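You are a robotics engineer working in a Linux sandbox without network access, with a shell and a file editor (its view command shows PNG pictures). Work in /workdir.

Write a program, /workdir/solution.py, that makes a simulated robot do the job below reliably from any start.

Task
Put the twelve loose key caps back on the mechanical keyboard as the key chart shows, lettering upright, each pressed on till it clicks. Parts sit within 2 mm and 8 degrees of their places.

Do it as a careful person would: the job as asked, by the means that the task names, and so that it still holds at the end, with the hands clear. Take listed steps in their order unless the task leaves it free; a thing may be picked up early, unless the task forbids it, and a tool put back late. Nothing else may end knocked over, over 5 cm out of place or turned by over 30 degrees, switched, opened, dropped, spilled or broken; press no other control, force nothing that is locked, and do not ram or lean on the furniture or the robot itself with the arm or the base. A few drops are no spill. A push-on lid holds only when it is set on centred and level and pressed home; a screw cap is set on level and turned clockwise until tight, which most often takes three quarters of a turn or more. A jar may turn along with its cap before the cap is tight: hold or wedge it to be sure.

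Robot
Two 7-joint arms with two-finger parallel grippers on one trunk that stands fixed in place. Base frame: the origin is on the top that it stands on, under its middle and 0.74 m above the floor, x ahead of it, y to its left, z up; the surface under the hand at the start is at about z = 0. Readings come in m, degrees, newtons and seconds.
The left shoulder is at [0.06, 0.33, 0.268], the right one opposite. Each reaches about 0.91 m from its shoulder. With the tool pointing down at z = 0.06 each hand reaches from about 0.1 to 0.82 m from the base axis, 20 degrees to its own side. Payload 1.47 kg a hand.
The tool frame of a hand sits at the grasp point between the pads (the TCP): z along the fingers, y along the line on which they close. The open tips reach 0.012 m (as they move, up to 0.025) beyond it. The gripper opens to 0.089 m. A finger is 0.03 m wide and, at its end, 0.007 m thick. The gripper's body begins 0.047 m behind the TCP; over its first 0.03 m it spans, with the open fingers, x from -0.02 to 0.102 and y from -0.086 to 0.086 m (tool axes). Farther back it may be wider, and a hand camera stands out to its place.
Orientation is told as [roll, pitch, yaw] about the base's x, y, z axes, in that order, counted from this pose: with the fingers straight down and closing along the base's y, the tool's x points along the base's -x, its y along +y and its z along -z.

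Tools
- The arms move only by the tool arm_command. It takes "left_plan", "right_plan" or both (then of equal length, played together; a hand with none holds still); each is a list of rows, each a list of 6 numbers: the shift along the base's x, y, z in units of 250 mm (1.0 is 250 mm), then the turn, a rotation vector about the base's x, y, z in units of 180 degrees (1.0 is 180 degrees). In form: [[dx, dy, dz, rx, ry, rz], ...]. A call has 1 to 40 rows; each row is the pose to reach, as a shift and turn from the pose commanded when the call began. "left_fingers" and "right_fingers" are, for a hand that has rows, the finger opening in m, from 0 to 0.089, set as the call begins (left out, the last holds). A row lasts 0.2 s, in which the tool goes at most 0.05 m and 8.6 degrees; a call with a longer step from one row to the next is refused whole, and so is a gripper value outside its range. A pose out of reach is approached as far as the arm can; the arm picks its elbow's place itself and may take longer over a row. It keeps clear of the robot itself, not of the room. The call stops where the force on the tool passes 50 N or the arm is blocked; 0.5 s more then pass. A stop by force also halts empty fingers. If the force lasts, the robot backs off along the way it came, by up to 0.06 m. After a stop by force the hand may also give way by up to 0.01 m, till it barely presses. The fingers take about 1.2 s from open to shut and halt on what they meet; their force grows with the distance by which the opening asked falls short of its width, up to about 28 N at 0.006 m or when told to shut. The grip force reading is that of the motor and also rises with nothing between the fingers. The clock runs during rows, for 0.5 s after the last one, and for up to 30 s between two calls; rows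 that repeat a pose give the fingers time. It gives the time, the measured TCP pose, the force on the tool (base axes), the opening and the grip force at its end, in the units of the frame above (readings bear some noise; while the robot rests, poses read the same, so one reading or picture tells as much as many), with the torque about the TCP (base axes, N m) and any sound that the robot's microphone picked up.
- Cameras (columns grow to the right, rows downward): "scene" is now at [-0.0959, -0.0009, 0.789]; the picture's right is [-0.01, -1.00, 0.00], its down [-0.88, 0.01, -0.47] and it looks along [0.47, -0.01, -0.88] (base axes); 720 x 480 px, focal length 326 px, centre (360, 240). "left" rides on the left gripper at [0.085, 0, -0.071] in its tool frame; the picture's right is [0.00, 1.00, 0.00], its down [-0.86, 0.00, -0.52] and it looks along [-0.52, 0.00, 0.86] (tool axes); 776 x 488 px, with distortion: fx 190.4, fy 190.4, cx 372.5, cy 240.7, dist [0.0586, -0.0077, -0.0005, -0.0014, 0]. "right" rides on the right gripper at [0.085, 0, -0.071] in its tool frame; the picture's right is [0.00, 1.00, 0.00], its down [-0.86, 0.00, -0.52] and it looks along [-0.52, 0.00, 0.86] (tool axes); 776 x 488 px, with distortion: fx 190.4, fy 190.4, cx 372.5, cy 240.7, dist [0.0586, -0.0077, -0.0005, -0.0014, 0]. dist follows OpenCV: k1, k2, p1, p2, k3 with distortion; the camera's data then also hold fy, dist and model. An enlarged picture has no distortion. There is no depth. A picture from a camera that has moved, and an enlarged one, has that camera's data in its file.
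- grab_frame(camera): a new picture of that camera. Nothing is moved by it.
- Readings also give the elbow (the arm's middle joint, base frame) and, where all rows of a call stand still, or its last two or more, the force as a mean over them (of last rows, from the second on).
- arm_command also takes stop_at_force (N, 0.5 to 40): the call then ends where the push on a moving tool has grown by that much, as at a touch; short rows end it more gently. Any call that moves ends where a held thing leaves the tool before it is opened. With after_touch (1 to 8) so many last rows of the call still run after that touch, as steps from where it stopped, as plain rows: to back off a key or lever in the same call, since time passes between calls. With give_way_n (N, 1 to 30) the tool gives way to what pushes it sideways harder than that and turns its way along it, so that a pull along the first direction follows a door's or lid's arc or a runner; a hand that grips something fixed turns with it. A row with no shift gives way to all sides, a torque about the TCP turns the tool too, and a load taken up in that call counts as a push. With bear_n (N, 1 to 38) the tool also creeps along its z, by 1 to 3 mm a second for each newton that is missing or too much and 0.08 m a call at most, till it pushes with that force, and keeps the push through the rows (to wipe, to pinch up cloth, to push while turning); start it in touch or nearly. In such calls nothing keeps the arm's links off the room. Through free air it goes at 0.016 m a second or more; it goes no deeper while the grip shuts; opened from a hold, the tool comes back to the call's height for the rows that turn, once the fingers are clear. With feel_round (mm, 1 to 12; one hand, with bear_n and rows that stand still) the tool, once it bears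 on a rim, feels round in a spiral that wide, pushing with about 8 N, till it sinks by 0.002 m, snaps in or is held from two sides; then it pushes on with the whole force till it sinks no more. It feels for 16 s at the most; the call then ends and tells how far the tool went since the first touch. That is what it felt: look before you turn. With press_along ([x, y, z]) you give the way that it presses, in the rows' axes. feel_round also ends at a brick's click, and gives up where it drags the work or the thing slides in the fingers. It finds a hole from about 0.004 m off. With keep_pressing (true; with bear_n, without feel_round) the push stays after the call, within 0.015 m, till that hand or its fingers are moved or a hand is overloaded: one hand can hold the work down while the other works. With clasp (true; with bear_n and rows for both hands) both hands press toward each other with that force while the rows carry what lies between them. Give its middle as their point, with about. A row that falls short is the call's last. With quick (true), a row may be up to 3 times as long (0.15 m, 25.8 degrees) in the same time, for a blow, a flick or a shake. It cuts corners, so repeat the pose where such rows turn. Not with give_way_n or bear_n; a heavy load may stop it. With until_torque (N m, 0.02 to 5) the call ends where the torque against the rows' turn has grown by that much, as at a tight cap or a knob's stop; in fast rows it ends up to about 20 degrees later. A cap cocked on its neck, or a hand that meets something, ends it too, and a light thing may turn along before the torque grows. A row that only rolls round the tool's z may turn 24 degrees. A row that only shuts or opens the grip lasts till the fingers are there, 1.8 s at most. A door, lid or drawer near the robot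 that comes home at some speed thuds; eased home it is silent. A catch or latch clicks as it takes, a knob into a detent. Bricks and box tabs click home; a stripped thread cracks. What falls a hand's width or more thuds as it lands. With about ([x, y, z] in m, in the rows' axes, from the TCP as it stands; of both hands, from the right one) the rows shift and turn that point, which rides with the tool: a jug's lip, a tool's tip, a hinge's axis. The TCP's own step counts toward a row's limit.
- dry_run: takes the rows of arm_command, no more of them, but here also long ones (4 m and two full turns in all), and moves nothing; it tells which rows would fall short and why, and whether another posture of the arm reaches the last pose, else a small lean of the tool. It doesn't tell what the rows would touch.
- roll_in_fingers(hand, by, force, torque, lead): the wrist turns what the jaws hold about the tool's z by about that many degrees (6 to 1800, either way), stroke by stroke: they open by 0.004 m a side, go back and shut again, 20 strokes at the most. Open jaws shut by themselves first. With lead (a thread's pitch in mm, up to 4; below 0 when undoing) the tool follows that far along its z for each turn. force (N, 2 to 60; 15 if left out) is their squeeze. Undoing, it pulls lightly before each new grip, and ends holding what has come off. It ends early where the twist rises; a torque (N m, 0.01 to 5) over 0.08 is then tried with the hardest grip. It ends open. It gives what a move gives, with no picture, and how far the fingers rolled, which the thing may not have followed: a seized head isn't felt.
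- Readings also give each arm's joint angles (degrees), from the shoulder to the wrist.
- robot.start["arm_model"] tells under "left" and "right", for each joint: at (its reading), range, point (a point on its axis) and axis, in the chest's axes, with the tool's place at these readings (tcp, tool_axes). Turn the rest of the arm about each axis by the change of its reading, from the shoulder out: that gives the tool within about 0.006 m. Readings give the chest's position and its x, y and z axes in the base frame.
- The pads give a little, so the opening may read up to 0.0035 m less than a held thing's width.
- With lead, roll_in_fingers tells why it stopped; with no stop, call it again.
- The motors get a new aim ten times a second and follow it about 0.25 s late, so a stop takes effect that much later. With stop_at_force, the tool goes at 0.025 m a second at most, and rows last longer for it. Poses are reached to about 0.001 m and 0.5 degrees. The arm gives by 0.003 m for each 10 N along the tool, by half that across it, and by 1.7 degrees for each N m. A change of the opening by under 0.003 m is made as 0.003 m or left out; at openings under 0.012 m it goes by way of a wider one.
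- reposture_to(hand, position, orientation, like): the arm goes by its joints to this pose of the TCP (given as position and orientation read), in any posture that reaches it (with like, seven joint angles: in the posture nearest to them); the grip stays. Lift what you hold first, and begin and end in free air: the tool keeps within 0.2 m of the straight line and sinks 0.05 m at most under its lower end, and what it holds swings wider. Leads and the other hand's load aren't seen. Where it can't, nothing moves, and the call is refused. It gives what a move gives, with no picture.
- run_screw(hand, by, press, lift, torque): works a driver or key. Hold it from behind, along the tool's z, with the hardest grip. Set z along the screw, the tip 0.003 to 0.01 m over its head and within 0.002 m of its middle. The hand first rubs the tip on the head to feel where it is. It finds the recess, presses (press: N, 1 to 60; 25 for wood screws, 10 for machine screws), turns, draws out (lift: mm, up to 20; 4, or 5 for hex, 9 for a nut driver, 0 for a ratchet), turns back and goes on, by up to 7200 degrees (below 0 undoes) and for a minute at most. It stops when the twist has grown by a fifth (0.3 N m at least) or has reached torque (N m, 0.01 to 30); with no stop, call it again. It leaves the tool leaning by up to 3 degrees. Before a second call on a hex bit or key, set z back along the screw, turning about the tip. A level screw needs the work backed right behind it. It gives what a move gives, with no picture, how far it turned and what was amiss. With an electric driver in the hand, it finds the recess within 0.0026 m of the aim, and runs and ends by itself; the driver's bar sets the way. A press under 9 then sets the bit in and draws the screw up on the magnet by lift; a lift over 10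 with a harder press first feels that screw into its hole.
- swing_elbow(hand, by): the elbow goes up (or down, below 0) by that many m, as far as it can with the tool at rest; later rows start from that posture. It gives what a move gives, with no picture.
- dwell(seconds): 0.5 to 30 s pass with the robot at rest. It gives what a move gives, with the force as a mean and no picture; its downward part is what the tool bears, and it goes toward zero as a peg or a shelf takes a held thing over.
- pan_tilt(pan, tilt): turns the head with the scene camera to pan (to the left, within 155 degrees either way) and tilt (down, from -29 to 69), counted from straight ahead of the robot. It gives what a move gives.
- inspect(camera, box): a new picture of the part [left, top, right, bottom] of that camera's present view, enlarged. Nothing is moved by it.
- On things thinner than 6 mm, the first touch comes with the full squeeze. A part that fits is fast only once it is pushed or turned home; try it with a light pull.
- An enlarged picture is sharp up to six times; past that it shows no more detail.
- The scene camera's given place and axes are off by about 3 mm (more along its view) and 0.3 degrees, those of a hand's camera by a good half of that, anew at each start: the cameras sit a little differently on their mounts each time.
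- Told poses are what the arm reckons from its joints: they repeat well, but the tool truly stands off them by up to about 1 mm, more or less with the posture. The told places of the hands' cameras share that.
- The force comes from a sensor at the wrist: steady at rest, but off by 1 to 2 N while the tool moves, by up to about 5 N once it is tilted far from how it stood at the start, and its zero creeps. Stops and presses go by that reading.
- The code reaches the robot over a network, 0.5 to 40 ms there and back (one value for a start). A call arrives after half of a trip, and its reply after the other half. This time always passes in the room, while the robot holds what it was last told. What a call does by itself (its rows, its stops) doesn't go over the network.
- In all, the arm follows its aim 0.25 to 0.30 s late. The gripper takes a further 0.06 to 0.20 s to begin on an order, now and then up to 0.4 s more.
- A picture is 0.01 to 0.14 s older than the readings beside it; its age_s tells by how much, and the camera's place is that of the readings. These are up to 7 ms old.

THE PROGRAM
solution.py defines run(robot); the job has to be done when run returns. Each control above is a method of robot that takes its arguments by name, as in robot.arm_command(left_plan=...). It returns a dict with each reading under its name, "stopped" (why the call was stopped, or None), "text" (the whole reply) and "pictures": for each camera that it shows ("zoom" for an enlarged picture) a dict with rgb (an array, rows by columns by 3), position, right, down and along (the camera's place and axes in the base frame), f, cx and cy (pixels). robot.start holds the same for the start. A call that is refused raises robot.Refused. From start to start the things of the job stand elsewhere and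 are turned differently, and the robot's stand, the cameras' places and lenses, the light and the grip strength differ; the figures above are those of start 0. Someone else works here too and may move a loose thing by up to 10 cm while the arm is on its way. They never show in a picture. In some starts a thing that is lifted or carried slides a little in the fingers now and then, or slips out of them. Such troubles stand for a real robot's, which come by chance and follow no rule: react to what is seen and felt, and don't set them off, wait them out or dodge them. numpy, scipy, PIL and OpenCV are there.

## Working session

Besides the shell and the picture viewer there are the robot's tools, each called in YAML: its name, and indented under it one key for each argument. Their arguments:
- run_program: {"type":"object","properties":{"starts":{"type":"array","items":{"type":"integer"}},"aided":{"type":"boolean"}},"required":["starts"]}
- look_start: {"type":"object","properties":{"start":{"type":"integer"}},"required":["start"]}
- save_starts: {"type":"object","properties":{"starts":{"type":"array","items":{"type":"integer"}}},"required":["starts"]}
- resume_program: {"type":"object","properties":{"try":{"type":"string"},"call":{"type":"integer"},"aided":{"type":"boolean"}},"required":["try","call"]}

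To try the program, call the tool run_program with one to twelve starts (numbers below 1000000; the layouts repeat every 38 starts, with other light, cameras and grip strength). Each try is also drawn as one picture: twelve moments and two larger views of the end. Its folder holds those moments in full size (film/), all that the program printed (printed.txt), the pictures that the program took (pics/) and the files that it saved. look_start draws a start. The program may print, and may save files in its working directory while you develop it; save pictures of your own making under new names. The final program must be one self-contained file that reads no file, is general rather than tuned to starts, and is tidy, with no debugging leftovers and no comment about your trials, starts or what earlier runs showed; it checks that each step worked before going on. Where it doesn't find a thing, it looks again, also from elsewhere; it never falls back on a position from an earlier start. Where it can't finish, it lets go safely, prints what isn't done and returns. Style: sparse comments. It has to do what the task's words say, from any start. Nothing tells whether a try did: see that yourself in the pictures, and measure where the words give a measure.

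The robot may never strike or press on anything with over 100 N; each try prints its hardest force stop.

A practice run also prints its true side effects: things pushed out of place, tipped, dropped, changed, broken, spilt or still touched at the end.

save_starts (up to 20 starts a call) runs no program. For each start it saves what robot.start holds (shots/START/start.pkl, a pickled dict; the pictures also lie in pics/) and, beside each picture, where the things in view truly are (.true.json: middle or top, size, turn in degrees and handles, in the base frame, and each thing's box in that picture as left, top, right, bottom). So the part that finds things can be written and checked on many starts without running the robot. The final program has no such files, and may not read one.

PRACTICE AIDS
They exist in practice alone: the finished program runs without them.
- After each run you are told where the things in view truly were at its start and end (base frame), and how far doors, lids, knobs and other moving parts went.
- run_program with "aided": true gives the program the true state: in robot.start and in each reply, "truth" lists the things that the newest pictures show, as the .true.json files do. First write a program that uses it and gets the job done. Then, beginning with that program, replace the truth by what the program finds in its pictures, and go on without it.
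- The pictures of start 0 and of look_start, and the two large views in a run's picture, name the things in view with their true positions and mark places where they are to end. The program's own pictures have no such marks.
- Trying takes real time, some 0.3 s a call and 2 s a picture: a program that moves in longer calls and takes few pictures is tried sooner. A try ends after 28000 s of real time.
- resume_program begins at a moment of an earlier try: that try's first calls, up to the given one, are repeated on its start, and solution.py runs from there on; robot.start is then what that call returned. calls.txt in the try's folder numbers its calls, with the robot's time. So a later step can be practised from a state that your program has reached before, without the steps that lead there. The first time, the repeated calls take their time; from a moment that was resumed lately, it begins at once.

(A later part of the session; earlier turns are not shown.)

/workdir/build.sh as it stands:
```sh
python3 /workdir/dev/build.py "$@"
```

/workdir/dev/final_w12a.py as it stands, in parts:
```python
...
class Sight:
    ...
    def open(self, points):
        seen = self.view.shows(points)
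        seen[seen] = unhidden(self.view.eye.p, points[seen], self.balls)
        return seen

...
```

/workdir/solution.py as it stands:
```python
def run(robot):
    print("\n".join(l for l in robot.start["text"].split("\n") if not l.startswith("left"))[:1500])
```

resume_program:
  try: "074_start305"
  call: 330

```text
start 305: the program ran to its end; ended at 346 s after 0 calls; force stops 1, the hardest at 50 N; side effects: key cap is still touched; picture: runs/079_start305/film.png
truly, at the start (base frame, m): key cap middle [0.161, 0.273, 0.006], turned 32.0 degrees; key cap middle [0.121, 0.103, 0.006], turned -97.0 degrees; key cap middle [0.187, -0.397, 0.006], turned 76.0 degrees; key cap middle [0.226, -0.409, 0.006], turned -118.0 degrees; key cap middle [0.026, -0.172, 0.006], turned 105.0 degrees; key cap middle [0.315, 0.193, 0.006], turned 31.0 degrees; key cap middle [0.192, -0.256, 0.006], turned -97.0 degrees; key cap middle [0.032, 0.174, 0.006], turned -102.0 degrees; key cap middle [0.132, 0.187, 0.006], turned 95.0 degrees; key cap middle [0.244, 0.251, 0.006], turned -67.0 degrees; key cap middle [0.276, -0.452, 0.006], turned 67.0 degrees; key cap middle [0.242, -0.312, 0.006], turned -74.0 degrees; key chart middle [0.43, -0.108, 0.089], turned -85.0 degrees; mechanical keyboard middle [0.23, -0.05, 0.018], turned -90.0 degrees
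truly, at the end (base frame, m): key cap middle [0.285, 0.076, 0.03], turned -90.0 degrees; key cap middle [0.285, 0.057, 0.03], turned -90.0 degrees; key cap middle [0.187, -0.397, 0.006], turned 76.0 degrees; key cap middle [0.226, -0.409, 0.006], turned -118.0 degrees; key cap middle [0.026, -0.172, 0.006], turned 105.0 degrees; key cap middle [0.285, -0.029, 0.03], turned -90.0 degrees; key cap middle [0.285, -0.048, 0.03], turned -90.0 degrees; key cap middle [0.032, 0.174, 0.006], turned -102.0 degrees; key cap middle [0.108, 0.11, 0.006], turned 91.0 degrees; key cap middle [0.285, -0.115, 0.03], turned -90.0 degrees; key cap middle [0.285, -0.134, 0.03], turned -90.0 degrees; key cap middle [0.285, -0.153, 0.03], turned -90.0 degrees; mechanical keyboard middle [0.23, -0.05, 0.018], turned -90.0 degrees; key chart middle [0.43, -0.108, 0.089], turned -85.0 degrees
t: 345.8
right_position: [0.1088, 0.1058, 0.0297]
right_orientation: [0.1, -0.1, -90.0]
right_force: [0.0, 0.9, 0.6]
right_mean force: [-0.34, 0.54, 1.59]
right_ft_torque: [-0.16, 0.0, 0.01]
right_width: 0.016
right_grasp_force: 27.9
right_joint angles: [82.6, 15.2, 0.9, 135.4, -0.7, 29.5, -5.9]
right_elbow: [0.0751, -0.204, 0.537]
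right joints allow a turn about the tool's z of: [210.0, -210.0]
chest position: [0.0, -0.0, 0.2681]
chest axes: [[1.0, 0.0, 0.0], [0.0, 1.0, 0.0], [0.0, 0.0, 1.0]]
head pan, tilt: [0.0, 62.0]
stops so far: 1, the hardest at 50 N
stopped in row 1 (right hand): the force on the tool passed its limit at 50 N (the readings are from after the stop); the commanded pose is now the measured one
```

```bash
cd /workdir && sh build.sh final && md5sum solution.py dev/final_w12a.py runs/074_start309/solution.py && python3 -c "import solution; print(callable(solution.run))" && python3 dev/lint.py; awk 'length>120' solution.py | wc -l; grep -n "#" solution.py | cut -c1-150; grep -n "^import\|^from\|print(" solution.py
python3 - <<'E'
import glob,collections
c=collections.Counter(); n=collections.Counter()
for d in sorted(glob.glob('/workdir/runs/07[1-4]_start*')):
    L=[l.strip()[:40] for l in open(d+'/printed.txt') if l.strip()]
    c.update(L); n.update(set(L))
for k in c: print(c[k],n[k],k)
E
```

```text
1959 lines
90904d2c1a3ce891a7bbe2c7de4220fd  solution.py
90904d2c1a3ce891a7bbe2c7de4220fd  dev/final_w12a.py
90904d2c1a3ce891a7bbe2c7de4220fd  runs/074_start309/solution.py
True
unused def __mul__
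undefined set()
0
16:TIP = 0.025  # fingertips beyond the TCP at a cap's width
19:# Cap axes: x along the lettering, y toward its top, z up, origin in the middle of the rim.
21:PRINT_KEY = 13  # stands close enough to F12 to count as its neighbour
23:UPRIGHT, ON_SIDE, INVERTED = 0, 101, 180  # the tilts at which a cap rests
24:GRIP_HEIGHT = 0.0055  # fingertips above the rim
26:# Keyboard axes: x along the rows, y toward the F row, origin under its middle.
33:CHART_LEAN = 0.035  # how far its top edge stands behind the middle of its foot
116:# ---------------------------------------------------------------- the robot's body
118:# Capsules (link, end, end, radius) from the shoulder, with the right arm stretched upward; the left mirrors it.
147:# The arm's controller keeps the hands at least this far from the mast and from the arms' feet.
151:EFFORT = np.array([1.2, 1.2, 1, 1, 0.8, 0.8, 0.35])  # cost of a degree in each joint
498:# ---------------------------------------------------------------- the robot's controls
668:# ---------------------------------------------------------------- reading the caps
670:# Outlines of the bold sans lettering, in hundredths of the type size.
810:# ---------------------------------------------------------------- finding things on the desk
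812:# Keys in pitches: row's middle, from, to, brightness.
965:# ---------------------------------------------------------------- close looks with a hand's camera
967:# Outline of a finger in mm, y from its pad: end, end, outward.
1050:# ---------------------------------------------------------------- caps that have fallen
1054:    pose: Pose  # on the desk, z up; a cap on its side has its top toward x
1056:    score: float = 0.0  # 1 once it was seen from near
1057:    tilt: float = None  # None for a spot that may or may not be a cap
1059:    located: bool = False  # just seen from above, so it can be gripped from where it does not show
1182:# ---------------------------------------------------------------- planning
1192:    number: int  # None unless the cap is upright and was read
1193:    pose: Pose  # as the cap is to be set down, in the tool's axes
1195:    square: bool = False  # fit to be seated
1241:# Gripped with one of these and let go with the other, a cap is rolled by a quarter turn.
1326:# ---------------------------------------------------------------- the job
1330:ON_STEM = 0.0036  # a cap that stays higher than this over its seat has missed the stem
1331:EMPTY = 0.005  # shut fingers that stand closer than this hold nothing
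1332:POSSIBLE, LIKELY = 0.45, 0.55  # an outline that matches better than this is looked over, or taken for a cap
1333:AWKWARD = 300  # a plan that costs more than this is only made for a cap that was seen from near
1347:    # -- moving about
1416:    # -- looking round
1580:    # -- choosing what to do
1656:    # -- picking up and putting down
1806:    # -- seating
1907:    # -- the whole job
2:import functools
3:import itertools
4:from dataclasses import dataclass
6:import cv2
7:import numpy as np
8:from scipy import ndimage
9:from scipy.optimize import least_squares
10:from scipy.spatial.transform import Rotation
1930:            print(trouble)
1947:        print(f"Not done: {missing} not on the keyboard." if missing else "All twelve caps are on.")
38 38 All twelve caps are on.
17 10 a cap slipped out of the fingers
2 2 the left hand does not reach
4 3 the left hand cannot go on from there
2 2 the right hand cannot go on from there
5 5 no cap is between the fingers
2 2 a cap is not where it was
2 1 the right hand does not reach
1 1 stopped in row 1 (right hand): the force
```

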